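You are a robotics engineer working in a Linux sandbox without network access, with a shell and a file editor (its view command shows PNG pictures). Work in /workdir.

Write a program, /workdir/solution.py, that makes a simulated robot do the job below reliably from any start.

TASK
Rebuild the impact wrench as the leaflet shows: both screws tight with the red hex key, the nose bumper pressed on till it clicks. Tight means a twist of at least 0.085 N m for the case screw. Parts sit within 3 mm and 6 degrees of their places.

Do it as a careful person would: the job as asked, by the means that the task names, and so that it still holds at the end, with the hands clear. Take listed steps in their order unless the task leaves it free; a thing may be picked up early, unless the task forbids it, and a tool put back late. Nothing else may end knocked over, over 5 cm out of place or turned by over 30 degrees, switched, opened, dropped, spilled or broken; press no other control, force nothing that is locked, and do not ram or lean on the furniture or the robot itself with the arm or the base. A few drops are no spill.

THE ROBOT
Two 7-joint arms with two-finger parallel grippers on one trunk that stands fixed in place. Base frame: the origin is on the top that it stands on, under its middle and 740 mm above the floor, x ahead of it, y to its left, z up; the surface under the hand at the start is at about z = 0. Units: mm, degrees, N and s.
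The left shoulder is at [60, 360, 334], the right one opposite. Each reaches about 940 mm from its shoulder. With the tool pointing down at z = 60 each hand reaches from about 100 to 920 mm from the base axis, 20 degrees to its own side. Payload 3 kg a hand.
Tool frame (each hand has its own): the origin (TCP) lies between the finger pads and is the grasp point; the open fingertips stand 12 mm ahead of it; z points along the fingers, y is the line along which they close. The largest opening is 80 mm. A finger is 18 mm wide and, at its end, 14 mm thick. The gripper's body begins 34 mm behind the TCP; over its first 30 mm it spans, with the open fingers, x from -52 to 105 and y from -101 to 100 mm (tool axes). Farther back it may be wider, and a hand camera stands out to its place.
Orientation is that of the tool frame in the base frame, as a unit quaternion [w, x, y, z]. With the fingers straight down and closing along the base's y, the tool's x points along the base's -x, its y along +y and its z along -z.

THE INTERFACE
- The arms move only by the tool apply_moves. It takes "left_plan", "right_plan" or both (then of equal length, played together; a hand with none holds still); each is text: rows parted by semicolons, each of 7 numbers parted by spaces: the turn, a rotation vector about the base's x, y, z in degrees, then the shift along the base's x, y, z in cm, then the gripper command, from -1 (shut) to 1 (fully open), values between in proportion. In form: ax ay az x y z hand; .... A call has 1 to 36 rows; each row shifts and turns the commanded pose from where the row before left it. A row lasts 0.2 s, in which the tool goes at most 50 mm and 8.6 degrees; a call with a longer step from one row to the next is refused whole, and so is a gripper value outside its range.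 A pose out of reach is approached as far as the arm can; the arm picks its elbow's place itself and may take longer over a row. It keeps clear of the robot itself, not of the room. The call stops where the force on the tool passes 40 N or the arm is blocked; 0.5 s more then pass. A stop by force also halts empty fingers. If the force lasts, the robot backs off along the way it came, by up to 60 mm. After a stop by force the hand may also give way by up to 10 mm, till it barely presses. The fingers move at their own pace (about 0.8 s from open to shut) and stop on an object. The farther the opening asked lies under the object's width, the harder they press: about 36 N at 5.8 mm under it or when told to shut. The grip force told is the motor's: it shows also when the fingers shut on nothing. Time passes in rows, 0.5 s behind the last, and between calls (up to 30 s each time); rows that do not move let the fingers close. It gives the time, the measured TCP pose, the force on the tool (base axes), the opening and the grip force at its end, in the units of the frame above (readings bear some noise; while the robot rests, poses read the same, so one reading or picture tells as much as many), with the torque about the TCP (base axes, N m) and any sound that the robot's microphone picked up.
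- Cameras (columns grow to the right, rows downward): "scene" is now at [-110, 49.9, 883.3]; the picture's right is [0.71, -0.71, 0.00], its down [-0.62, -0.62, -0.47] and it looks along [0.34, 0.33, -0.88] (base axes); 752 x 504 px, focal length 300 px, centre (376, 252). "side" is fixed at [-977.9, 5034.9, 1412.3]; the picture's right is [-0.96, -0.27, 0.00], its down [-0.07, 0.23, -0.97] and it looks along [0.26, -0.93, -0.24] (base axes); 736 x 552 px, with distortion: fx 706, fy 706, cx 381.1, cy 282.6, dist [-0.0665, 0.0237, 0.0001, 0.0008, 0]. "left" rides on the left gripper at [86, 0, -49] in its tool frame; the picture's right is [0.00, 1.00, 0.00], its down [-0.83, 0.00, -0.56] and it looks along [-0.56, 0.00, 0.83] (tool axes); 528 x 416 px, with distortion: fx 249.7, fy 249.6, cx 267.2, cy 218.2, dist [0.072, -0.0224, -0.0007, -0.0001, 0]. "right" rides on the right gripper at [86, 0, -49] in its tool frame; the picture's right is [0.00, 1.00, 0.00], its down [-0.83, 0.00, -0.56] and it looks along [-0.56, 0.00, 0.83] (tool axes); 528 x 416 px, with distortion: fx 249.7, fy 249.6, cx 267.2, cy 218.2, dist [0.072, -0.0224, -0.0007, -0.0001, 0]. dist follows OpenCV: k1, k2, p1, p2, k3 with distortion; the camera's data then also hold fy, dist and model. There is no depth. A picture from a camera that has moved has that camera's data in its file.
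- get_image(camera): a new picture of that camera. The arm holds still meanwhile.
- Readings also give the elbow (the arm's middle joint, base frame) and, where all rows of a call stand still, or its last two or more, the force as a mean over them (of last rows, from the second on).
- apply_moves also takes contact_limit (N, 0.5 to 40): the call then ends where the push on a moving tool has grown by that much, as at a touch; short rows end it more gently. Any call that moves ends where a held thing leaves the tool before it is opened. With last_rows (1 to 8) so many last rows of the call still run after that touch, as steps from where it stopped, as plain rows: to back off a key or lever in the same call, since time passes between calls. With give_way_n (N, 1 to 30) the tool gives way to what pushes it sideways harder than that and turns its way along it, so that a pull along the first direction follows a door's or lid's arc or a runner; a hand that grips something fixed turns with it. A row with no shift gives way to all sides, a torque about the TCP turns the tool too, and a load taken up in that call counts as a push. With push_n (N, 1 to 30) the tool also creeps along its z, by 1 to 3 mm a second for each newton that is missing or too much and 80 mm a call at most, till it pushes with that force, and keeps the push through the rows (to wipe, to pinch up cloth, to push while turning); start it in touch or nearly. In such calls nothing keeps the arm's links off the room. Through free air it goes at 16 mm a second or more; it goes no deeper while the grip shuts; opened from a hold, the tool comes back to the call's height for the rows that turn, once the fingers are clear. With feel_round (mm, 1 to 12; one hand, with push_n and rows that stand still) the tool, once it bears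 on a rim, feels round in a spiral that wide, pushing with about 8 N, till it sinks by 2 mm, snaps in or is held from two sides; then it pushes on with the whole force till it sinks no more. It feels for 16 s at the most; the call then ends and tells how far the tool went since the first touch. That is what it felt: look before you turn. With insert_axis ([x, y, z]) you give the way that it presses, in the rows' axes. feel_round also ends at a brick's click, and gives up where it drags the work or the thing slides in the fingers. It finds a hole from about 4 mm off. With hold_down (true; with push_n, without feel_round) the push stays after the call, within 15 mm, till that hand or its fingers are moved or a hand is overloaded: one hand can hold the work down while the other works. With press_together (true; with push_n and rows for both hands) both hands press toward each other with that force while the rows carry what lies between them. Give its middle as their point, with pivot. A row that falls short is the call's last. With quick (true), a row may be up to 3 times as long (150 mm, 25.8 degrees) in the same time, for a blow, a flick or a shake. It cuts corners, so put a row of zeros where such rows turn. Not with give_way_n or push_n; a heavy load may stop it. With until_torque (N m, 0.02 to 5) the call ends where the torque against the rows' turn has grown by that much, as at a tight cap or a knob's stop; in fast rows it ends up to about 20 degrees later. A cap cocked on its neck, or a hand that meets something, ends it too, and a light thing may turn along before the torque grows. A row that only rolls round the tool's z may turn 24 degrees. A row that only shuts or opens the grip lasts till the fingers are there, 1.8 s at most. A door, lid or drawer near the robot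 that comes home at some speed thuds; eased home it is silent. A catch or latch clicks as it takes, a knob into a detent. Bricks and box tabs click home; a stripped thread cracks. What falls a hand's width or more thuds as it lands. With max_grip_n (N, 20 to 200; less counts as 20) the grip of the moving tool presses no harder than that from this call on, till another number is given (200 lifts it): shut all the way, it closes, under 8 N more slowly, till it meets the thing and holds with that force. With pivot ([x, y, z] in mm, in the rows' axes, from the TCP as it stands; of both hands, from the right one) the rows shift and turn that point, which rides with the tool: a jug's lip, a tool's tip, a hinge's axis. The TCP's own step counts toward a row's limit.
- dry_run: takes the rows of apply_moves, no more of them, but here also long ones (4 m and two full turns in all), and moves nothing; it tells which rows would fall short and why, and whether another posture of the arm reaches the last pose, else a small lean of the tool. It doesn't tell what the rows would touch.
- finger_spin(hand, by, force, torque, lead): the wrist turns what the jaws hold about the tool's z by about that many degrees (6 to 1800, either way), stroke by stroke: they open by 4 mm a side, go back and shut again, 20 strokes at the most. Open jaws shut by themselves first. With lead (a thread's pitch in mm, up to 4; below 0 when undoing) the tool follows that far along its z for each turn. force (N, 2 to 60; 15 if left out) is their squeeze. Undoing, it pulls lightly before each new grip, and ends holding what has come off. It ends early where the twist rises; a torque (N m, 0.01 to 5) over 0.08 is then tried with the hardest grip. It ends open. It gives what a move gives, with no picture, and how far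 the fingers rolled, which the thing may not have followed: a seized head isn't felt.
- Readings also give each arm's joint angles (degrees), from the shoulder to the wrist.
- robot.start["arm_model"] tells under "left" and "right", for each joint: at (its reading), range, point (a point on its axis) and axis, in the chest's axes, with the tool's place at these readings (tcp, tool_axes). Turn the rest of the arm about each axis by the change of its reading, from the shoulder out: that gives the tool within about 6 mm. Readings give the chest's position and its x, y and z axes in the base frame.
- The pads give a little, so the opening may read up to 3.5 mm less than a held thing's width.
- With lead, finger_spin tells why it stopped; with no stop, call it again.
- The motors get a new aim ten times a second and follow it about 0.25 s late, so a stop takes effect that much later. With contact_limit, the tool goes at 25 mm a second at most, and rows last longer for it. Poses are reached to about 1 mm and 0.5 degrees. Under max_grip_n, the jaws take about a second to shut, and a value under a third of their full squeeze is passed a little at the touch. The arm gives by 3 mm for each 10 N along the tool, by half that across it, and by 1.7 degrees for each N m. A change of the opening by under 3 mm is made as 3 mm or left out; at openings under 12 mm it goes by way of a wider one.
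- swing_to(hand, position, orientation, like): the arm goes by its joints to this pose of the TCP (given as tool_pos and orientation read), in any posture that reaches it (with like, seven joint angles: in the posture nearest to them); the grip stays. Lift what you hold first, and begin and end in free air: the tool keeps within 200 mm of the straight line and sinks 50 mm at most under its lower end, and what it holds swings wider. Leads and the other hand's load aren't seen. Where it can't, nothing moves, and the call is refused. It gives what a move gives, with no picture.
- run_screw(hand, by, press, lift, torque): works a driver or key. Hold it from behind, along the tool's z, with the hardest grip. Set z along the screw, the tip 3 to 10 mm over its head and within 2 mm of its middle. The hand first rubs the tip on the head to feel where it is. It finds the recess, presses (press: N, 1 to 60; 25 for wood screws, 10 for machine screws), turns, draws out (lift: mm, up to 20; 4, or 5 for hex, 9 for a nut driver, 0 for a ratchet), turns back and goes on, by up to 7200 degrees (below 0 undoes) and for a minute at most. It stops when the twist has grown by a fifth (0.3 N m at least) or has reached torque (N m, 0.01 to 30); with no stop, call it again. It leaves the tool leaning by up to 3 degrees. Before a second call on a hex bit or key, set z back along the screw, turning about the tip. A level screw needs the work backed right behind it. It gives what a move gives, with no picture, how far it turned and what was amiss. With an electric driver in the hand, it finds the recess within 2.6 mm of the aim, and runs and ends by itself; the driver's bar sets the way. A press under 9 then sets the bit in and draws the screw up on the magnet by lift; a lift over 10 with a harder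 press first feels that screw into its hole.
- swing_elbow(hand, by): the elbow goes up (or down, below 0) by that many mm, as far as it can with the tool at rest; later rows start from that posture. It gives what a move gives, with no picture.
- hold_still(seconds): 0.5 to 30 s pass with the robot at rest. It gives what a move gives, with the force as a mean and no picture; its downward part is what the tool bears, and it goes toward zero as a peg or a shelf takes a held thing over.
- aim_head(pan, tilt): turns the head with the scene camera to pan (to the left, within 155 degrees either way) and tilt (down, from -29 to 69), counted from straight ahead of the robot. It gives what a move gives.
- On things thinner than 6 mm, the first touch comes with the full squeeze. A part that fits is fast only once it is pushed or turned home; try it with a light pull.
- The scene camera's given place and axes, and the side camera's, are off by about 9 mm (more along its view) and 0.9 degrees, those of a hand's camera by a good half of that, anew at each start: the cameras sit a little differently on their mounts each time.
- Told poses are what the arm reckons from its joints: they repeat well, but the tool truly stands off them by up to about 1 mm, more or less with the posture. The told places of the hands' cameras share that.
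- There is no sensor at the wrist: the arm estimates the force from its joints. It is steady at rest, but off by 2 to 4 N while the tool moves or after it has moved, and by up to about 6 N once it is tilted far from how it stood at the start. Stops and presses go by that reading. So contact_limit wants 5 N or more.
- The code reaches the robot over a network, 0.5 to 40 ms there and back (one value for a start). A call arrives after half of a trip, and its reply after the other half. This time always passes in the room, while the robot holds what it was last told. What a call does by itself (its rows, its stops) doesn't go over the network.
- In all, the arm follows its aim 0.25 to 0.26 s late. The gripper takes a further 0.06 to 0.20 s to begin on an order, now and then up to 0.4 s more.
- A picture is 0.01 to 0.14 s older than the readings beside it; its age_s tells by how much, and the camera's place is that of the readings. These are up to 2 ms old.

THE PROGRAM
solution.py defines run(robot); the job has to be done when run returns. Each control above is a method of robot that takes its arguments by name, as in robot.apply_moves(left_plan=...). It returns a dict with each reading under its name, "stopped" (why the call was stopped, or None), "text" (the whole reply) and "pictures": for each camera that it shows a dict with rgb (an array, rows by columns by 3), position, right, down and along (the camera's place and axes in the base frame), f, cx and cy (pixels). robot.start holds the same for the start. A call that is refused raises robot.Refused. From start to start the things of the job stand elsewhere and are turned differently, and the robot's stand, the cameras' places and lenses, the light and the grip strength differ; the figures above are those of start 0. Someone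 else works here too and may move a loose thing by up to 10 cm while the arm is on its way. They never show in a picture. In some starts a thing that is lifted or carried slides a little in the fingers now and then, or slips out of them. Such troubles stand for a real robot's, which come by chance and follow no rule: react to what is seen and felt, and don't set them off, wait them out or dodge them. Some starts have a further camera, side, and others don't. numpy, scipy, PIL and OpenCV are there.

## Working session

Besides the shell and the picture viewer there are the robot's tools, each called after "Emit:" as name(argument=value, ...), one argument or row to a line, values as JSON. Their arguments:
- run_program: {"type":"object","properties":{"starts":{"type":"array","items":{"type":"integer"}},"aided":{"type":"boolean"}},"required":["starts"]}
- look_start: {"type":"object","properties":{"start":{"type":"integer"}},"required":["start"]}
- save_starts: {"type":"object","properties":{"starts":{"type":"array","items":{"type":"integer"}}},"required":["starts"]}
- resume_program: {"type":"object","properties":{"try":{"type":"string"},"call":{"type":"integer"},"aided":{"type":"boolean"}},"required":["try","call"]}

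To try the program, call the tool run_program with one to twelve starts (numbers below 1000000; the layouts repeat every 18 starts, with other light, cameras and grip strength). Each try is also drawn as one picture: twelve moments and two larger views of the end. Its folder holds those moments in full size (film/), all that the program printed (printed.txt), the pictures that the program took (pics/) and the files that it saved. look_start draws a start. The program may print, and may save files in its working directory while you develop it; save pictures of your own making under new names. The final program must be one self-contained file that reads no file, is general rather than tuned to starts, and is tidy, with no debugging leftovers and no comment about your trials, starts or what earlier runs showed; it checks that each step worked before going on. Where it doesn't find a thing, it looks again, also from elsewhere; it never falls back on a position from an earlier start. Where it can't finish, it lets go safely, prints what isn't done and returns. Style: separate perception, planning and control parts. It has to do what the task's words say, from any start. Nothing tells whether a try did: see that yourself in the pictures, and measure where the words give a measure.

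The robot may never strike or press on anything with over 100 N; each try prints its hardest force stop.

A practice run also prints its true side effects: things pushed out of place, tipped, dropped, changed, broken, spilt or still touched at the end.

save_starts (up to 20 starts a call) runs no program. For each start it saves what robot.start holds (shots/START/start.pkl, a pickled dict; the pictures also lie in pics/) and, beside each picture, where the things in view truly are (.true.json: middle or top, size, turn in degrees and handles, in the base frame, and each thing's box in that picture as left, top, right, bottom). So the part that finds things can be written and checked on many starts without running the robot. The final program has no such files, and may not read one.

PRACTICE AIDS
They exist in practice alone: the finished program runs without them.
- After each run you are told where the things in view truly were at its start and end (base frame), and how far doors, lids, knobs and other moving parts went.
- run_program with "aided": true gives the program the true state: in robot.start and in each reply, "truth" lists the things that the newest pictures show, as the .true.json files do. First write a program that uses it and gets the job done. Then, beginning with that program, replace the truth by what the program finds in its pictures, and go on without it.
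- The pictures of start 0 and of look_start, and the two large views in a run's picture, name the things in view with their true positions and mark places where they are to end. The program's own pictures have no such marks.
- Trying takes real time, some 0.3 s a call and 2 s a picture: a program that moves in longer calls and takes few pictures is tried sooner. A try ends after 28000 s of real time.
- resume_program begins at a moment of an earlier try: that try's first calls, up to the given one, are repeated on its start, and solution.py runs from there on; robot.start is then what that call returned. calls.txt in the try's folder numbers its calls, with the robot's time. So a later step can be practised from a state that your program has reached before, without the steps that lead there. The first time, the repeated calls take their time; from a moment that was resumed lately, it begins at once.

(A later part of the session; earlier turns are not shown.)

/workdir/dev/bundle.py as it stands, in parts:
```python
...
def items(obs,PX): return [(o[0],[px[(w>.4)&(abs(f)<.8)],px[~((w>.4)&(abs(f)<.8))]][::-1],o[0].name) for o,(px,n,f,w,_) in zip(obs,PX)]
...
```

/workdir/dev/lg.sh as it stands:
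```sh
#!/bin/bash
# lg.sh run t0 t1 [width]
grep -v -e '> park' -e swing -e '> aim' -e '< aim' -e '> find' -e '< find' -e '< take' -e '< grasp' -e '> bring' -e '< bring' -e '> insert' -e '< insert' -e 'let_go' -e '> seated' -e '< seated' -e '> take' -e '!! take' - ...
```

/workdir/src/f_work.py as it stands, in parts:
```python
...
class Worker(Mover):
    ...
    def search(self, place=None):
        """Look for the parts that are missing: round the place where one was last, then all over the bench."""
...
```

```bash
cd /workdir && head -370 src/d_plan.py
```

```text
# =============================================================================
# Planning
# =============================================================================

def joint_turns(axis, angles):
    """Rotation matrices about y or z, one for each angle."""
    c, s = np.cos(np.radians(angles)), np.sin(np.radians(angles))
    o, i = np.zeros_like(c), np.ones_like(c)
    rows = [c, o, s, o, i, o, -s, o, c] if axis == "y" else [c, -s, o, s, c, o, o, o, i]
    return np.stack(rows, -1).reshape(np.shape(angles) + (3, 3))


class Kinematics:
    """One arm. With all joints at zero it points straight up, its axes along z and y in turn."""

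    AXES = "zyzyzyz"

    def __init__(self, model, chest):
        frame, points, signs = np.eye(4), [], []
        for point, axis, reading, name in zip(model["point"], model["axis"], model["at"], self.AXES):
            points.append(moved(frame, point))
            signs.append(np.sign((frame[:3, :3] @ axis)["xyz".index(name)]))
            undo = pose(point, -reading * np.array(axis) / length(axis)) @ pose(-np.array(point))
            frame = frame @ undo
        self.signs = np.array(signs)
        self.range = np.array(model["range"], float)
        self.shoulder = points[0] + chest
        flat = np.array([1, 0, 1])
        self.upper = (points[3] - points[0]) * flat
        self.fore = (points[5] - points[3]) * flat
        self.wrist = (moved(frame, model["tcp"]) - points[5]) * flat

    def links(self, joints):
        """Orientations and origins of the seven links, for many postures. The last is the tool."""
        angles = np.atleast_2d(joints) * self.signs
        turn, place, links = np.eye(3), np.tile(self.shoulder, (len(angles), 1)), []
        for index, axis in enumerate(self.AXES):
            offset = {3: self.upper, 4: self.fore, 6: self.wrist}.get(index)
            if offset is not None:
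                place = place + turn @ offset
            turn = turn @ joint_turns(axis, angles[:, index])
            links.append((turn, place))
        return links

    def tool(self, joints):
        turn, place = self.links(joints)[6]
        matrix = pose(place[0])
        matrix[:3, :3] = turn[0]
        return matrix

    def margin(self, joints):
        """How far the nearest joint is from its end."""
        return np.minimum(joints - self.range[:, 0], self.range[:, 1] - joints).min(-1)

    def postures(self, tool, step=3.0):
        """The postures that reach a pose, sampled along the range of the last joint."""
        q7 = np.arange(self.range[6, 0] + 1, self.range[6, 1], step) * self.signs[6]
        hand = tool[:3, :3] @ joint_turns("z", -q7)
        back = np.einsum("nji,nj->ni", hand, self.shoulder - (tool[:3, 3] - hand @ self.wrist))
        upper, fore = length(self.upper), length(self.fore)
        straight = np.arctan2(self.upper[0], self.upper[2]) - np.arctan2(self.fore[0], self.fore[2])
        found = []
        with np.errstate(invalid="ignore", divide="ignore"):
            bend = np.arccos((length(back) ** 2 - upper ** 2 - fore ** 2) / (2 * upper * fore))
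            q4 = np.degrees(straight + bend)
            seen = -joint_turns("y", -q4) @ self.upper - self.fore
            spread = np.arccos(seen[:, 2] / np.hypot(back[:, 0], back[:, 2]))
            for side in (1, -1):
                q6 = np.degrees(side * spread - np.arctan2(back[:, 0], back[:, 2]))
                level = np.einsum("nij,nj->ni", joint_turns("y", q6), back)
                q5 = np.degrees(np.arctan2(0, seen[:, 0]) - np.arctan2(level[:, 1], level[:, 0]))
                lower = joint_turns("y", q4) @ joint_turns("z", q5) @ joint_turns("y", q6)
                arm = hand @ lower.transpose(0, 2, 1)
                for lean in (1, -1):
                    q1 = np.degrees(np.arctan2(lean * arm[:, 1, 2], lean * arm[:, 0, 2]))
                    q2 = lean * np.degrees(np.arccos(arm[:, 2, 2]))
                    q3 = np.degrees(np.arctan2(lean * arm[:, 2, 1], -lean * arm[:, 2, 0]))
                    found.append(np.stack([q1, q2, q3, q4, wrapped(q5), wrapped(q6), q7], -1) * self.signs)
            found = np.concatenate(found)
            return found[self.margin(found) > 1]

    def follow(self, joints, tool):
        """The posture that the arm slides into on a straight way to a pose, or None."""
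        joints = np.array(joints, float)
        for _ in range(150):
            links = self.links(joints)
            now = self.tool(joints)
            error = np.r_[tool[:3, 3] - now[:3, 3], 200 * np.radians(turn_between(now, tool))]
            if length(error) < 0.3:
                return joints
            axes = np.array([turn[0][:, "xyz".index(name)] for (turn, _), name in zip(links, self.AXES)])
            axes *= self.signs[:, None]
            arms = now[:3, 3] - np.array([place[0] for _, place in links])
            jacobian = np.r_[np.cross(axes, arms).T, 200 * axes.T]
            error *= min(1, 20 / length(error))
            joints += np.degrees(jacobian.T @ np.linalg.solve(jacobian @ jacobian.T + 25 * np.eye(6), error))
            if self.margin(joints) < 0.5:
                return None
        return None


def along(start, end, radius, count):
    return [(*point, radius) for point in np.linspace(start, end, count)]


# Spheres (x, y, z, radius) that cover the links, in the links' own frames.
LINK_SPHERES = {
    0: along((0, 0, -270), (0, 0, -60), 65, 5) + along((0, -70, 0), (0, 70, 0), 62, 3),
    2: along((0, 0, 110), (0, 0, 240), 62, 3) + along((82, -55, 316), (82, 55, 316), 58, 3),
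    4: along((0, 0, -290), (0, 0, -190), 58, 3) + along((0, -5, 0), (0, 80, 0), 50, 3)
       + along((0, 70, -140), (0, 85, -70), 35, 2),
    5: along((-88, 0, -35), (-88, 0, 60), 48, 3),
    6: along((0, -80, -85), (0, 80, -85), 27, 7) + along((0, -82, -55), (0, 82, -55), 25, 7)
       + along((-33, 0, -62), (88, 0, -55), 22, 5) + along((0, -65, -120), (0, 65, -120), 26, 2)
       + along((0, -40, -12), (0, 40, -12), 24, 3),
}
FINGERTIP = 12.0
PALM = 34.0


def box_points(low, high, step=7.0):
    """Points on the faces of a box."""
    ticks = [np.linspace(a, b, int(np.ceil((b - a) / step)) + 1) for a, b in zip(low, high)]
    grid = np.stack(np.meshgrid(*ticks), -1).reshape(-1, 3)
    return grid[(np.isclose(grid, low) | np.isclose(grid, high)).any(1)]


def finger_boxes(gap):
    """Boxes (low corner, high corner) round the fingers, in the tool frame."""
    half = gap / 2
    one = [((-9, half, -8), (9, half + 14, FINGERTIP)), ((-10.5, half, -PALM), (10.5, half + 26, -8))]
    return one + [((a[0], -b[1], a[2]), (b[0], -a[1], b[2])) for a, b in one]


HAND_BODY = np.concatenate([box_points((-24, -102, -62), (24, 102, -PALM), 10),
                            box_points((-53, -20, -62), (-24, 20, -42), 10),
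                            box_points((64, -18, -62), (94, 18, -PALM), 10),
                            box_points((94, -18, -70), (108, 18, -50), 10)])


def hand_points(gap):
    return np.concatenate([HAND_BODY] + [box_points(*box) for box in finger_boxes(gap)])


class Room:
    """What stands on the bench, as upright columns with rounded corners."""

    def __init__(self, columns):
        self.columns = np.array(columns, float).reshape(-1, 7)

    def distance(self, points, far=60.0):
        """From each point to the nearest column, or far if none is nearer."""
        flat = points.reshape(-1, 3)
        nearest = np.full(len(flat), float(far))
        low, high = flat.min(0), flat.max(0)
        for x, y, yaw, half_x, half_y, radius, top in self.columns:
            reach = np.hypot(half_x, half_y) + radius + far
            if top + far < low[2] or np.any(low[:2] > (x + reach, y + reach)) or np.any(high[:2] < (x - reach, y - reach)):
                continue
            c, s, _ = heading(yaw)
            dx, dy, over = flat[:, 0] - x, flat[:, 1] - y, flat[:, 2] - top
            u, v = np.abs(c * dx + s * dy) - half_x, np.abs(c * dy - s * dx) - half_y
            aside = np.hypot(np.maximum(u, 0), np.maximum(v, 0)) + np.minimum(np.maximum(u, v), 0) - radius
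            gap = np.hypot(np.maximum(aside, 0), np.maximum(over, 0)) + np.minimum(np.maximum(aside, over), 0)
            nearest = np.minimum(nearest, gap)
        return nearest.reshape(points.shape[:-1])


@dataclass(eq=False)
class Thing:
    kind: Kind
    pose: np.ndarray
    fitted: bool = False


class Load:
    """A thing in the fingers: its pose in the tool frame when it was taken, and its slide since then."""

    def __init__(self, thing, taken):
        self.thing, self.kind, self.taken, self.slide = thing, thing.kind, taken, np.zeros(6)
        self.touch = pose((0, 0, 6), (0, np.degrees(np.arctan2(-taken[0, 2], -taken[2, 2])), 0))

    def place(self, slide):
        """Its pose in the tool frame after a slide. The slide's origin is where the pads touch, its z points down."""
        return self.touch @ pose(slide[:3], slide[3:]) @ inverse(self.touch) @ self.taken

    @property
    def grip(self):
        """The pose of the tool in the thing's frame."""
        return inverse(self.place(self.slide))


class Bench:
    """What is known of the places of things. A thing that a hand holds is not among them."""

    # Loose things may get moved, so ways through the air keep above the tallest of them.
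    COVER = Room([(350, 50, 0, 300, 600, 0, 92)])
    # The wall behind the bench, the posts at its ends and what stands on the next benches.
    SHED = [(840, 0, 0, 100, 3000, 0, 3000), *((840, y, 0, 200, 300, 0, 3000) for y in (1000, -1000)),
            *((400, y, 0, 500, 450, 0, 260) for y in (1400, -1400))]
    FAR_SIDE = [(720 + 8.5 * step, 50, 0, 220 - 8.5 * step, 650, 0, 33 * (step + 1)) for step in range(8)]

    def __init__(self):
        self.fixtures = {}
        self.things = []
        self.carried = set()    # the kinds that have been in the fingers, and so may have fallen

    @property
    def plate(self):
        return self.fixtures[JIG]

    def resolve(self, seat):
        """A seat that is given in the frame of its base, in the robot's frame."""
        where = next((where for shape, where in self.shapes(*self.loose()) if shape is seat.base), self.plate)
        return replace(seat, pose=where @ seat.pose, landmark=(seat.base, where))

    def loose(self, kind=None):
        return [thing for thing in self.things if not thing.fitted and kind in (None, thing.kind.part)]

    def missing(self):
        return [kind for kind, count in COUNTS.items() if sum(thing.kind.part is kind for thing in self.things) < count]

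    def height_at(self, where, within=50):
        """The top of the parts that stand near a place."""
        return max([thing.pose[2, 3] + thing.kind.height for thing in self.things if apart(thing.pose, where) < within], default=0)

    def shapes(self, *without):
        """The shapes and poses of all that stands on the bench."""
        return [*self.fixtures.items(), *((thing.kind.shape, thing.pose) for thing in self.things if thing not in without)]

    def screens(self, where, *without):
        """The shapes and poses of what may hide a place from a hand's camera."""
        return [(shape, at) for shape, at in self.shapes(*without) if apart(at, where) < shape.reach + 90 and shape is not LEAFLET]

    def room(self, *without):
        """All that is in the way. Till the leaflet is found, the whole far side of the bench counts as taken.

        What the things that are left out stand on counts as a little lower, so that the fingers may come near to it.
        """
        feet = [thing.pose[2, 3] for thing in without if thing in self.things]
        columns = [(*column[:6], column[6] - 3 * any(abs(column[6] - foot) < 0.6 for foot in feet))
                   for shape, where in self.shapes(*without) for column in shape.columns(where)]
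        return Room(columns + self.SHED + ([] if LEAFLET in self.fixtures else self.FAR_SIDE))


@dataclass
class Seat:
    """Where a thing belongs. It meets the work when its foot is entry above there, and clears all at top."""
    pose: np.ndarray
    entry: float
    top: float
    period: float = 0       # the turn after which the thing fits again; 0 if it fits at any turn
    base: Shape = PLATE     # what the seat is on
    drop: float = 0         # how far the thing sinks once it is let go
    ends: tuple = ()        # points of the plate; it is to end at the nearest, drawing its base along
    straight: bool = False  # whether the fingers have to point along the thing
    landmark: tuple = None  # the shape and the pose of the base, once they are known

    @property
    def hovers(self):
        return self.top + 22, self.top + 10, max(self.entry + 10, self.top - 25)

    def admits(self, where):
        """Whether a thing at this pose is near enough to the seat's, and turned as it should be."""
        turn = wrapped(yaw_of(where) - yaw_of(self.pose), self.period) if self.period else 0
        return apart(where, self.pose) < 4 and abs(turn) < 4


def steps_through(stops, step):
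    """Postures on the straight lines through these, at most step degrees apart."""
    legs = [np.linspace(a, b, int(np.abs(b - a).max() / step) + 2)[1:] for a, b in zip(stops, stops[1:])]
    return np.concatenate([stops[:1], *legs])


class ArmPlanner:
    """Chooses postures and ways for one arm that keep clear of the room and of the robot."""

    MAST = np.array(along((3, 0, 105), (-135, 0, 830), 26, 28) + along((-60, 0, 100), (60, 0, 100), 26, 5)
                    + [(0, 0, 35, 50)])
    PEDESTALS = Room([(60, y, 0, 0, 0, 91, 141) for y in (360, -360)])
    PARKS = [np.array([turn, -20, -80 - turn, 105, 0, 80, -60.0]) for turn in (40, 10, 70)]

    def __init__(self, kinematics):
        self.kinematics = kinematics
        self.random = np.random.default_rng(0)
        self.barred = []    # postures that the robot has refused to take

    def spheres(self, joints, load=()):
        """Centres, radii and links of the spheres that cover the arm and its load."""
        links = self.kinematics.links(joints)
        centres, radii, owners = [], [], []
        for index, spheres in LINK_SPHERES.items():
            spheres = np.array(spheres + (list(load) if index == 6 else []), float)
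            if index < 6:
                spheres[:, 1] *= self.kinematics.signs[0]
            turn, place = links[index]
            centres.append(np.einsum("nij,kj->nki", turn, spheres[:, :3]) + place[:, None])
            radii.append(spheres[:, 3])
            owners.append(np.full(len(spheres), index))
        return np.concatenate(centres, 1), np.concatenate(radii), np.concatenate(owners)

    def body(self, joints, with_hand=True):
        """The arm as spheres, for the other arm to avoid."""
        centres, radii, owners = self.spheres(joints)
        return np.c_[centres[0], radii][with_hand | (owners < 6)]

    def clearance(self, joints, room, other, load=(), with_hand=True):
        """The smallest gap round the arm in each posture. The robot guards itself, so its gaps count for more."""
        centres, radii, owners = self.spheres(joints, load)
        moving = (owners > 0) & (with_hand | (owners < 6))
        to_room = np.minimum(room.distance(centres[:, moving], 110), centres[:, moving, 2]) - radii[moving]
        outer, inner = owners >= 5, owners == 0
        own = length(centres[:, outer, None] - centres[:, None, inner]) - radii[outer, None] - radii[inner]
        fixed = np.r_[self.MAST, other + (0, 0, 0, 7)]
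        others = length(centres[:, owners > 0, None] - fixed[:, :3]) - radii[owners > 0, None] - fixed[:, 3]
        pedestals = self.PEDESTALS.distance(centres[:, moving], 110) - radii[moving]
        to_robot = np.minimum.reduce([own.min((1, 2)), others.min((1, 2)), pedestals.min(1)])
        return np.minimum(to_room.min(1), to_robot + 12)

    def awkwardness(self, joints):
        """Zero for an arm that lies in one upright plane with its joints far from their ends."""
        joints = np.atleast_2d(joints)
        swivel = np.abs(joints[:, 2]) + np.abs(joints[:, 4])
        stretched = np.maximum(0, 60 - joints[:, 3])
        return 0.15 * swivel + 1.5 * np.maximum(0, 12 - self.kinematics.margin(joints)) + 0.6 * stretched

    def posture_for(self, tools, room, other, now):
        """The cost and the posture from which the arm best slides through these poses in turn, or None."""
        options = self.kinematics.postures(tools[0])
        for joints in self.barred:
            options = options[np.abs(options - joints)[:, :6].max(1) > 12]
        if not len(options):
            return None
        costs = self.awkwardness(options) + 0.05 * np.abs(options - now).max(1)
        order = np.argsort(costs)[:70]
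        gaps = self.clearance(options[order], room, other, with_hand=False)
        order = order[np.argsort(costs[order] + np.maximum(0, 40 - gaps))][:np.count_nonzero(gaps > 12)]
        best = None
        for index in order[np.unique(np.geomspace(1, len(order), 5).astype(int)) - 1] if len(order) else []:
            if best and costs[index] > best[0] - 3:
                break
            way = [options[index]]
            for tool in tools[1:]:
                way.append(self.kinematics.follow(way[-1], tool))
                if way[-1] is None:
                    break
            else:
                gap = self.clearance(np.array(way), room, other, with_hand=False).min()
                strain = self.awkwardness(np.array(way))
                cost = costs[index] + strain.max() - strain[0] + max(0, 40 - gap) + 3 * max(0, 22 - gap)
                if gap > 12 and (best is None or cost < best[0]):
                    best = (cost, way[0])
        return best

    def way(self, start, end, rooms, other, load=(), attempts=300):
        """Postures to go through, joint by joint in straight lines, from one posture to another, or None."""
        ends = [self.clearance(np.array([start, end]), room, other, load) for room in rooms]

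        def free(*stops):
            steps = steps_through(stops, 2)
            for room, gaps in zip(rooms, ends):
                needed = np.full(len(steps), 25.0)
                for posture, gap in zip((start, end), gaps):
                    needed = np.minimum(needed, gap - 3 + 0.4 * np.abs(steps - posture).max(1))
                if any(np.any(self.clearance(steps[some], room, other, load) < needed[some])
                       for some in (slice(0, None, 6), slice(None))):
                    return False
            return True
```

```bash
cd /workdir && tail -n +371 src/d_plan.py
```

```text
        if free(start, end):
            return [end]
        lifted = [[self.kinematics.follow(posture, raised(self.kinematics.tool(posture), by)) for by in (50, 110, 180)]
                  for posture in (start, end)]
        for first, second in zip(*lifted):
            for stops in ([first], [second], [first, second]):
                if all(stop is not None for stop in stops) and free(start, *stops, end):
                    return stops + [end]
        folded = [np.array([posture[0] + share * posture[2], -15, 0, 115, 0, 60, posture[6]])
                  for share in (1, 0) for posture in (start, (start + end) / 2, end)]
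        for stops in ([folded[1]], [folded[0]], [folded[2]], folded[0:3:2], [folded[4]], folded[3::2]):
            if self.kinematics.margin(np.array(stops)).min() > 5 and free(start, *stops, end):
                return stops + [end]
        low, high = self.kinematics.range.T + np.array([[8], [-8]])
        for attempt in range(attempts):
            shares = (0.5,) if attempt % 2 else (0.25, 0.75)
            stops = [np.clip(start + share * (end - start) + self.random.normal(0, 8 + attempt / 8, 7), low, high)
                     for share in shares]
            if self.clearance(np.array(stops), rooms[-1], other, load).min() > 25 and free(start, *stops, end):
                return stops + [end]
        return None


OTHER = {"left": "right", "right": "left"}
LEANS = (8, 14, 20, 27, 35, -8, -16, -24, -34, -45)


def grip_pose(thing, turn, lean, slide):
    """A pose of the tool in which it holds a thing.

    The fingers lean away from the camera by lean, and the thing lies slide off their middle, away from the camera.
    On a low thing, leaning fingers bear only near their lowest corner, so it lies no farther from that than will do.
    """
    cos, sin, _ = heading(lean)
    floor = max(thing.kind.floor, 0.7 - thing.pose[2, 3])
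    band = min(thing.kind.height - floor, 18)
    rise = FINGERTIP * cos + 9 * abs(sin)
    back = (rise - band / 2) * sin / cos + slide
    if lean:
        farthest = max(4.5, (band - 5) * cos / abs(sin)) + FINGERTIP * abs(sin) - 9 * cos
        back = np.sign(lean) * min(np.sign(lean) * back, farthest)
    return thing.pose @ pointing_down((0, 0, floor + rise) - back * heading(turn), turn) @ pose(turn=(0, -lean, 0))


def settled(thing, tool):
    """The pose of the tool in a thing's frame once the shut fingers have centred it, and lined it up if it is long."""
    grip = inverse(thing.pose) @ tool
    if thing.kind.turns:
        grip = standing((0, 0, 0), -wrapped(yaw_of(grip), 180)) @ grip
    return grip @ pose((0, inverse(grip)[1, 3], 0))


def backed_off(tool, by):
    return tool @ pose((0, 0, -by))


def load_of(kind, grip):
    """Small spheres, in the tool frame, round the lower rims of a held thing."""
    rims = [corners[:len(corners) // 2:1 + len(corners) // 18] for corners in (solid.corners() for solid in kind.shape.solids)]
    return [(*point, 3) for point in moved(inverse(grip), np.concatenate(rims))]


@dataclass
class Reach:
    """How an arm gets to a pose: it swings to joints, where the tool is at hover, while the other arm is parked."""
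    side: str
    tool: np.ndarray
    hover: np.ndarray
    joints: np.ndarray
    park: np.ndarray
    cost: float
    partner: "Reach" = None     # how the other arm then comes to meet it


class Planner:
    """Chooses the hand, the grip and the posture for taking and for placing things."""

    def __init__(self, hands, bench):
        self.hands, self.bench = hands, bench

    def hand_cost(self, tools, gap, room, least):
        """A cost for how near the hand comes to anything, or None if it comes nearer than least."""
        points = np.array([moved(tool, hand_points(gap)) for tool in tools])
        near = room.distance(points).min()
        if near < least or points[..., 2].min() < 0.5 or ArmPlanner.PEDESTALS.distance(points).min() < 11:
            return None
        return 2.5 * max(0, 20 - near) + 80 * max(0, 0.3 - near)

    def way(self, hand, joints):
        """The postures through which an arm gets to a posture, if possible high above all loose things."""
        other = self.hands[OTHER[hand.side]]
        load = load_of(hand.load.kind, hand.load.grip) if hand.load else ()
        room, body = self.bench.room(), other.planner.body(other.joints)
        way = (hand.planner.way(hand.joints, joints, [Bench.COVER, room], body, load, 120)
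               or hand.planner.way(hand.joints, joints, [room], body, load))
        if way is None:
            raise Trouble(f"the {hand.side} arm has no free way")
        return way

    def level_way(self, hand, way):
        """Poses of the tool along a way, turned so that the held thing stays upright, or None if that won't do."""
        grip = hand.load.grip
        places = [hand.kinematics.tool(joints) @ inverse(grip) for joints in steps_through([hand.joints, *way], 15)]
        tilts = [tilt_of(place) for place in places]
        if max(tilts) > 75 or max(tilts[0], tilts[-1]) > 15:
            return None
        yaws = [np.degrees(np.arctan2(place[1, 0] - place[0, 1], place[0, 0] + place[1, 1])) for place in places]
        tools = [standing(place[:3, 3], yaw) @ grip for place, yaw in zip(places[1:], yaws[1:])]
        return None if self.hand_cost(tools, hand.gap, self.bench.room(), 8) is None else tools

    def reach(self, side, tool, hovers, room, after=()):
        """The best way for one arm to a pose, and on to those after it, from the first hover that serves, or None."""
        hand, idle = self.hands[side], self.hands[OTHER[side]]
        parks = sorted(ArmPlanner.PARKS, key=lambda park: np.abs(park - idle.joints).max())
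        near_idle = length(tool[:2, 3] - idle.kinematics.shoulder[:2]) < 300
        best = None
        for lower, hover in enumerate(hovers):
            for other, park in enumerate(parks if near_idle else parks[:1]):
                extra = 8 * lower + 4 * bool(other) + 10 * (np.abs(park - idle.joints).max() > 40)
                if best and best.cost < extra + 5:
                    continue
                found = hand.planner.posture_for([hover, tool, *after], room, idle.planner.body(park), hand.joints)
                if found and (best is None or found[0] + extra < best.cost):
                    best = Reach(side, tool, hover, found[1], park, found[0] + extra)
            if best:
                break
        return best

    @staticmethod
    def cheapest(options, solve, failed, best=None):
        """Solve (cost, side, tool) options, cheap ones first, passing over those like the ones that failed."""
        for cost, side, tool in sorted(options, key=lambda option: option[0]):
            if best and best.cost < cost + 8:
                break
            if any(side == bad.side and apart(tool, bad.tool) < 8 and length(turn_between(tool, bad.tool)) < 9
                   for bad in failed):
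                continue
            found = solve(side, tool)
            if found:
                found.cost += cost
                best = found if best is None or found.cost < best.cost else best
        return best

    def grips(self, thing, room, lean):
        """The (cost, side, tool) options in which a hand fits round a thing."""
        kind, options = thing.kind, []
        styles = [(tilt, max(kind.slide, 3 * (tilt > 0))) for tilt in LEANS] if lean else [(0, kind.slide), (0, 4)]
        for tilt, slide in dict.fromkeys(styles):
            for turn in kind.turns or range(0, 360, 10 if lean else 15):
                tool = grip_pose(thing, turn, tilt, slide)
                cost = self.hand_cost([tool, backed_off(tool, 35)], kind.opening, room, 3)
                if cost is not None:
                    cost += abs(tilt) + 20 * (lean or slide != kind.slide) + abs(wrapped(turn, 180)) * bool(kind.turns)
                    options += [(cost + self.bias(side, tool), side, tool) for side in self.hands]
        return options

    def taking(self, thing, seat=None, failed=(), without=()):
        """How to take a thing so that it can be got to its seat, if it has one, or None."""
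        room = self.bench.room(thing, *without)

        def solve(side, tool):
            hovers = [backed_off(tool, by) for by in thing.kind.hovers]
            found = self.reach(side, tool, hovers, room, after=[raised(tool, thing.kind.sunk + 20)])
            if found and seat:
                grip = settled(thing, tool)
                then = self.meeting(side, thing.kind, grip) if thing.kind.fallen else self.placing(side, thing, grip, seat, first=True)
                if then is None:
                    return None
                found.cost += then.cost / 2
            return found

        best = self.cheapest(self.grips(thing, room, False), solve, failed)
        if (best is None or best.cost > 70) and thing.kind is not WASHER and (thing.kind.fallen or not (seat and seat.straight)):
            best = self.cheapest(self.grips(thing, room, True), solve, failed, best)
        return best

    def blocker(self, thing, failed):
        """A loose neighbour that can be taken, and without which the thing can be taken too, or None."""
        neighbours = [other for other in self.bench.loose() if other is not thing and not other.kind.level]
        for other in sorted(neighbours, key=lambda other: apart(other.pose, thing.pose)):
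            if apart(other.pose, thing.pose) < 200 and self.taking(thing, None, failed, [other]) and self.taking(other):
                return other
        return None

    def free_places(self, side, thing):
        """Seats on the bare bench with room all round, the handiest first."""
        x, y = np.meshgrid(np.arange(200, 501, 30), np.arange(-450, 551, 30))
        spots = np.c_[x.ravel(), y.ravel(), np.ones(x.size)]
        space = np.minimum(self.bench.room(thing).distance(spots, 200), ArmPlanner.PEDESTALS.distance(spots, 200) - 30)
        costs = [self.bias(side, pose(spot)) + 0.01 * length(spot[:2] - self.bench.plate[:2, 3]) + max(0, 130 - gap)
                 for spot, gap in zip(spots, space)]
        return [Seat(pose((*spots[index, :2], 0)), 6, 100) for index in np.argsort(costs)[:6]]

    def spare_seat(self, hand, then):
        """The best place on the bench or in the rack from which a hand's load can be taken again for a seat, or None."""
        thing, costs = hand.load.thing, []
        holes = [seat for seat in map(self.bench.resolve, SPARE_HOLES) if not self.bench.height_at(seat.pose, 10)]
        for seat in holes if thing.kind in (KEY, SCREW) else self.free_places(hand.side, thing):
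            down = self.placing(hand.side, thing, hand.load.grip, seat, first=True)
            up = down and self.taking(Thing(thing.kind, seat.pose), then)
            if up:
                costs.append((down.cost + up.cost, seat))
                if down.cost + up.cost < 35:
                    break
        return min(costs, key=lambda entry: entry[0], default=(0, None))[1]

    def looking(self, side, point, distance, slant=0.0, bearings=range(0, 360, 30), failed=()):
        """How to have a hand's camera look at a point from a distance, slant off the vertical, or None."""
        room, options = self.bench.room(), []
        for bearing in bearings:
            camera = pointing_down(point, bearing) @ pose(turn=(0, -slant, 0)) @ pose((0, 0, -distance), (0, 0, 90))
            tool = camera @ inverse(MOUNT)
            sight = np.linspace(point, camera[:3, 3], 20)[2:]
            past_mast = (length(sight[:, None] - ArmPlanner.MAST[:, :3]) - ArmPlanner.MAST[:, 3]).min() > 15
            if past_mast and room.distance(moved(tool, hand_points(80))).min() > 35:
                options.append((0, side, tool))

        def solve(_, tool):
            found = self.reach(side, tool, [tool], room)
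            if found and self.hands[side].planner.clearance(found.joints, room, self.idle_body(found)) > 25:
                return found
            return None

        return self.cheapest(options, solve, failed)

    def hovering(self, sides, where, sink=0):
        """How to hold one of these hands pointing down at a place from which it can sink that far, or None."""
        room = self.bench.room()
        options = [(0, side, pointing_down(where[:3, 3], yaw)) for side in sides for yaw in range(0, 360, 60)]
        return self.cheapest(options, lambda side, tool: self.reach(side, tool, [tool], room, [raised(tool, -sink)]), ())

    def meeting(self, side, kind, grip):
        """How a hand offers a fallen part to the other, which takes it by its top, or None."""
        part, giver, taker, room = kind.part, self.hands[side], self.hands[OTHER[side]], self.bench.room()
        held = inverse(kind.shape.rest) @ grip
        giving = KDTree(moved(held, hand_points(kind.opening)))
        grips = [grip_pose(Thing(part, np.eye(4)), turn, 0, part.slide) for turn in part.turns or range(0, 360, 15)]
        gaps = [giving.query(moved(each, hand_points(part.opening)))[0].min() for each in grips]
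        if max(gaps) < 2:
            return None
        bearing, offers = 90 if side == "left" else -90, []
        for x, tilt, roll in product((380, 480), (20, 45, 70, 90), range(0, 360, 45)):
            tool = pointing_down((x, 0, 300), bearing) @ pose(turn=(0, -tilt, 0)) @ pose(turn=(0, 0, roll))
            offer = tool @ inverse(grips[np.argmax(gaps)]) @ held
            if offer[2, 2] > 0.2 or offer[1, 2] * bearing > 0:
                continue
            give, hover = self.reach(side, offer, [offer], room, [backed_off(offer, 90)]), backed_off(tool, 110)
            take = give and taker.planner.posture_for([hover, tool], room, giver.planner.body(give.joints, False), give.park)
            if take:
                partner = Reach(taker.side, tool, hover, take[1], give.joints, take[0])
                offers.append(replace(give, cost=give.cost + partner.cost, partner=partner))
        return min(offers, key=lambda offer: offer.cost, default=None)

    def idle_body(self, reach):
        return self.hands[OTHER[reach.side]].planner.body(reach.park)

    def bias(self, side, tool):
        """A small cost for poses that are not at a handy distance from the shoulder."""
        distance = length(tool[:2, 3] - self.hands[side].kinematics.shoulder[:2])
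        return 0.1 * max(0, 330 - distance, distance - 650)

    def can_place(self, hand, seat):
        return self.placing(hand.side, hand.load.thing, hand.load.grip, seat, first=True) is not None

    def placing(self, side, thing, grip, seat, failed=(), first=False):
        """How to bring a held thing to its seat, or None."""
        if seat.straight and (tilt_of(grip) < 174 or grip[2, 3] > thing.kind.height):
            return None
        room = self.bench.room(thing)
        yaws = np.arange(0, 360, seat.period) if seat.period else np.arange(0, 360, 30) - yaw_of(grip)
        options = []
        for yaw in yaws:
            tool = seat.pose @ standing((0, 0, 0), yaw) @ grip
            cost = self.hand_cost([tool], thing.kind.release, room, 0.3 if first else -2)
            if cost is not None:
                options.append((cost, side, tool))

        def solve(_, tool):
            return self.reach(side, tool, [raised(tool, by) for by in seat.hovers], room)

        if first:
            for cost, _, tool in sorted(options, key=lambda option: option[0]):
                found = solve(side, tool)
                if found:
                    found.cost += cost
                    return found
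            return None
        return self.cheapest(options, solve, failed)


# The parts in the leaflet's order, each with its seat.
ASSEMBLY = [
    *((GEAR, Seat(standing(PIN_RADIUS * heading(bearing)), 12, 12)) for bearing in PIN_BEARINGS),
    (SPINDLE, Seat(standing((0, 0, 0)), 12, 12)),
    (SEAT, Seat(standing((0, 0, 16.7)), 51, 51)),
    (SPRING, Seat(standing((0, 0, 20)), 48, 48)),
    (HAMMER, Seat(standing((0, 0, 41), 90), 27, 27, 180)),
    (ANVIL, Seat(standing((0, 0, 20)), 8, 8, 180, base=HAMMER.shape)),
    (WASHER, Seat(standing((0, 0, 11)), 39, 39, base=ANVIL.shape, drop=3.5)),
    (CASE, Seat(standing((0, 0, 0), 90), 110, 110, 180)),
    *((SCREW, Seat(standing((x, 0, -1)), 60, 111, base=CASE.shape, ends=PLATE_HOLES)) for x in (HOLE_RADIUS, -HOLE_RADIUS)),
]
SCREW_HEADS = [Seat(standing((x, 0, 71)), 1, 39, base=CASE.shape, straight=True) for x in (HOLE_RADIUS, -HOLE_RADIUS)]
KEY_HOME = Seat(standing(KEY_HOLE), KEY.sunk, 75, 360, base=RACK)
SPARE_HOLES = [replace(KEY_HOME, pose=standing(hole, yaw)) for hole in SCREW_HOLES for yaw in range(0, 360, 30)]
NOSE = Seat(standing((0, 0, 79)), 12, 31, base=CASE.shape)


def home_of(thing):
    """The place from which a held thing was taken."""
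    return Seat(thing.pose, thing.kind.sunk, 75, 360 * bool(thing.kind.period))
```

```bash
cd /workdir && cat dev/slips.py; python3 dev/slips.py 000 | cut -c1-170 | tail -45; ls runs | wc -l
```

```text
import glob,re,sys,pickle,os
n=0
for r in sorted(glob.glob('/workdir/runs/*')):
    if os.path.basename(r)[:3]<sys.argv[1] or not os.path.exists(r+'/log.txt'): continue
    L=open(r+'/log.txt').read().split('\n'); n+=1
    for i,l in enumerate(L):
        if 'left the tool' in l or (re.search(r'gap (0|1)\.\d ',l) and any('Gone' in x for x in L[i+1:i+4])):
            g=[x for x in L[i+1:i+6] if 'Gone' in x]
            if not g: continue
            kind=re.search(r"Gone\('the (.*?) does",g[0])[1]; c=int(re.search(r'#(\d+)',l)[1]); out=None
            for f in sorted(glob.glob(r+'/0*.pkl')):
                if int(os.path.basename(f)[:4])>c:
                    T=[(t['centre'],t['tilt']) for t in pickle.load(open(f,'rb')).get('truth',[]) if t['name']==kind]
                    if T: out=T; break
            m=re.search(r'#\d+ (\w+) \w <(\S+) (\S+) (\S+)',l)
            print(os.path.basename(r)[:3],r[-2:],kind.split()[-1],m[1],m[2],m[3],m[4],'->',out)
print(n)
026 36 hammer apply 267.9 277.0 134.8 -> [([261.0, 255.0, 13.0], 0)]
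028 46 hammer swing 328.4 -122.1 207.3 -> [([383.0, -345.0, 13.0], 180)]
028 49 gear swing 241.1 62.3 184.5 -> [([237.0, 67.0, 5.0], 0), ([299.0, -100.0, 75.0], 0), ([278.0, -88.0, 75.0], 0)]
029 44 case apply 406.2 -295.0 178.2 -> [([389.0, -292.0, 46.0], 0)]
029 44 key apply 224.7 -211.1 160.9 -> [([223.0, -210.0, 62.0], 2)]
029 46 anvil apply 300.5 139.7 91.8 -> [([302.0, 139.0, 25.0], 0)]
030 46 anvil apply 302.3 137.0 111.3 -> [([301.0, 138.0, 25.0], 0)]
030 46 anvil apply 300.4 138.2 146.0 -> [([302.0, 137.0, 25.0], 0)]
031 55 spindle apply 253.1 34.2 152.8 -> [([248.0, 12.0, 34.0], 0)]
031 55 anvil swing 390.4 56.1 178.9 -> [([400.0, 72.0, 25.0], 0)]
033 57 hammer swing 107.5 74.9 194.9 -> [([105.0, 71.0, 13.0], 0)]
033 59 bumper swing 300.7 54.7 200.4 -> [([415.0, 87.0, 6.0], 180)]
037 65 gear swing 435.5 76.3 177.7 -> [([298.0, 200.0, 75.0], 0), ([500.0, 13.0, 9.0], 90), ([419.0, 537.0, 5.0], 0)]
038 66 spindle apply 349.8 539.8 169.2 -> [([282.0, 406.0, 17.0], 115)]
038 66 screw swing 474.3 239.5 90.2 -> None
038 66 screw apply 496.1 242.7 119.5 -> None
039 68 anvil apply 336.0 175.2 104.7 -> [([336.0, 176.0, 25.0], 0)]
039 71 hammer apply 366.9 153.4 202.6 -> [([371.0, 190.0, 13.0], 0)]
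039 72 seat apply 335.9 231.7 207.0 -> [([151.0, 266.0, 6.0], 0)]
039 72 seat apply 168.3 254.8 183.9 -> [([139.0, 296.0, 6.0], 180)]
040 75 spindle apply 278.4 156.3 132.4 -> None
040 75 anvil apply 382.4 145.1 116.4 -> None
040 75 anvil apply 371.8 123.2 196.3 -> None
040 88 seat apply 88.5 -125.7 107.5 -> None
040 88 case apply 389.5 -225.2 298.2 -> None
77
90
```

```bash
cd /workdir && for r in runs/03[3-9]* runs/040*; do [ -f $r/log.txt ] || continue; grep run_s $r/log.txt | python3 -c "
import sys,re,collections
c=collections.Counter()
for l in sys.stdin:
    m=re.search(r'run_s (\w) <(\S+) (\S+)',l); s=re.search(r'stopped[^:]*: (.*)',l); y=float(m[3]); d=round(((225)**2+(y-(360 if m[1]=='l' else -360))**2)**.5,-1)
    w=(s[1] if s else 'none'); k='ROOM' if 'room' in w else 'rec' if 'recess' in w else 'tw' if 'twist' in w else 'give' if 'gives' in w else 'none' if not s else w[:18]
    c[(m[1],int(round(d/20)*20),k)]+=1
if c: print('$r'[5:],' '.join('%s%d:%s=%d'%(*k,v) for k,v in sorted(c.items())))
"; done | cut -c1-200; bash dev/lg.sh 040_start90 1745 1795 140 | head -30
```

```text
033_start54 l280:none=2 l280:tw=1 l340:none=2 l340:tw=1
033_start55 l480:no touch within 4 =1 l480:none=3 l480:rec=1 l480:the bit has slid o=1 l480:tw=1 l560:no touch within 4 =1 l560:none=4 l560:rec=1 l560:tw=1
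033_start57 l400:no touch within 4 =1 l400:none=2 l400:rec=2 l400:the bit has slid o=1 l400:tw=1 l440:tw=1 l460:none=2 l460:rec=3
033_start59 l480:none=4 l480:rec=1 l480:the bit has slid o=1 l480:tw=2 l560:none=4 l560:tw=1
033_start61 l380:none=1 l380:rec=1 l400:none=4 l400:rec=8 l400:tw=2 l460:tw=1 l480:none=4
033_start62 l320:none=3 l320:rec=2 l320:tw=1 l380:none=3 l380:tw=1
038_start66 r400:none=1 r400:rec=1 r400:tw=2 r460:none=3 r460:rec=3 r460:tw=2
039_start67 l480:no touch within 4 =1 l480:none=2 l480:rec=5 l480:the bit has slid o=2 l480:tw=3 l540:none=1 l540:rec=1 l560:none=5 l560:rec=2 l560:tw=6
039_start68 l360:none=2 l360:tw=2 l400:rec=1 l420:none=3 l420:tw=2
039_start69 l480:none=3 l480:rec=3 l480:tw=2 l560:none=3 l560:rec=1 l560:tw=2
039_start71 l480:none=3 l480:rec=3 l480:tw=2 l540:none=2 l560:rec=2 l560:tw=2
040_start73 l480:no touch within 4 =1 l480:none=3 l480:rec=2 l480:the bit has slid o=1 l480:tw=2 l560:none=3 l560:tw=2
040_start74 l400:none=2 l400:rec=5 l400:the force on the t=1 l400:tw=2 l460:none=3 l460:tw=2
040_start76 l320:none=2 l320:rec=1 l320:tw=2 l360:none=1 l380:none=1 l380:rec=2 l380:tw=2
040_start90 l280:ROOM=16 l280:none=3 l280:rec=1 l280:tw=2 l320:none=1 l340:give=1 l340:none=4 l340:rec=2 l340:tw=2
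1745 #785 l <285.6 193.1 252.8 y20.8 t4.1> F [-1.2 -1.4 -1.3] gap 15 
1746 #787 l <285.6 193.5 277.8 y20.8 t4.1> F [-1.3 -0.8 -0.5] gap 15 
1747 #790 l <285.2 193.5 302.4 y20.8 t4.1> F [-0.9 0.5 -2 ] gap 15 
1748 #793 l <285.4 193.8 327.7 y20.8 t4.1> F [-0.7 0.9 -1.8] gap 15 
1748 REGRIP m0.74 [0.1 -0.1 -0.1 0.3 0.2 -0.2] 
1748 WAY 1 [-15 5 14 0 12 -2 30.]
1748 LEVEL 2 1 dq30
1751 #796 l <287.5 193.5 306.8 y60.8 t3.7> F [-1.3 -0.2 -1.5] gap 15 
1751 WAY 1 [-5 0 5 0 5 0 -4.]
1752 grip m0.73 [-0.1 0 0 0 0.1 0.1] 
1752 M hammer case m0.61 [-1.6 -0.2 -0.5 0 0 -2.6] 
1754 #800 l <287.3 192.2 251.8 y58.8 t3.8> F [-1.1 0.1 -1.5] gap 15 
1754 grip m0.75 [-0.5 0 0.2 0.1 -0.2 0.1] 
1754 M hammer case m0.68 [-2 0 0.4 0 0 -2.6] 
1754 #802 l <287.6 192.3 250.3 y58.8 t3.2> F [-0.6 0.3 -1.3] gap 15 
1768 #803 run_s l <286.2 192.7 237.8 y14.6 t4.7> F [-1.3 -0.9 -2 ] gap 15   | turned: 0 | stopped: the arm has no room here
1769 #804 l <285.5 192.2 248.1 y14.6 t4.7> F [-0.8 0.1 -1 ] gap 15 
1769 > draw_out left seat<286.3 190.7 141 y-89 t0>
1770 #805 l <285.3 192.2 252.5 y14.6 t4.7> F [-1.5 0.9 -1.5] gap 15 
1771 #807 l <285.1 192.4 278.3 y14.6 t4.7> F [-1 -0.7 -1.7] gap 15 
1772 #810 l <284.6 192.7 303.4 y14.6 t4.6> F [-1.8 0 -1.2] gap 15 
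1773 #813 l <284.4 192.3 327.9 y14.6 t4.7> F [-1.7 -0.3 -0.7] gap 15 
1773 REGRIP m0.73 [0 0 -0.1 0 0.2 0.3] 
1773 WAY 1 [-19 6 18 0 15 -3 33.]
1773 LEVEL 3 1 dq33
1776 #816 l <287.7 193.3 306.5 y60.8 t3.5> F [-0.8 -0.6 -1.2] gap 15 
1776 WAY 1 [-8 0 9 0 7 0 -5.]
1777 grip m0.71 [0 0 0 0 0 0.] 
1777 M hammer case m0.62 [-1.6 -0.1 -0.3 0 0 -2.8] 
1779 #820 l <287.2 192.6 250.9 y58.5 t4> F [-1.1 -0.6 -0.9] gap 15 
```

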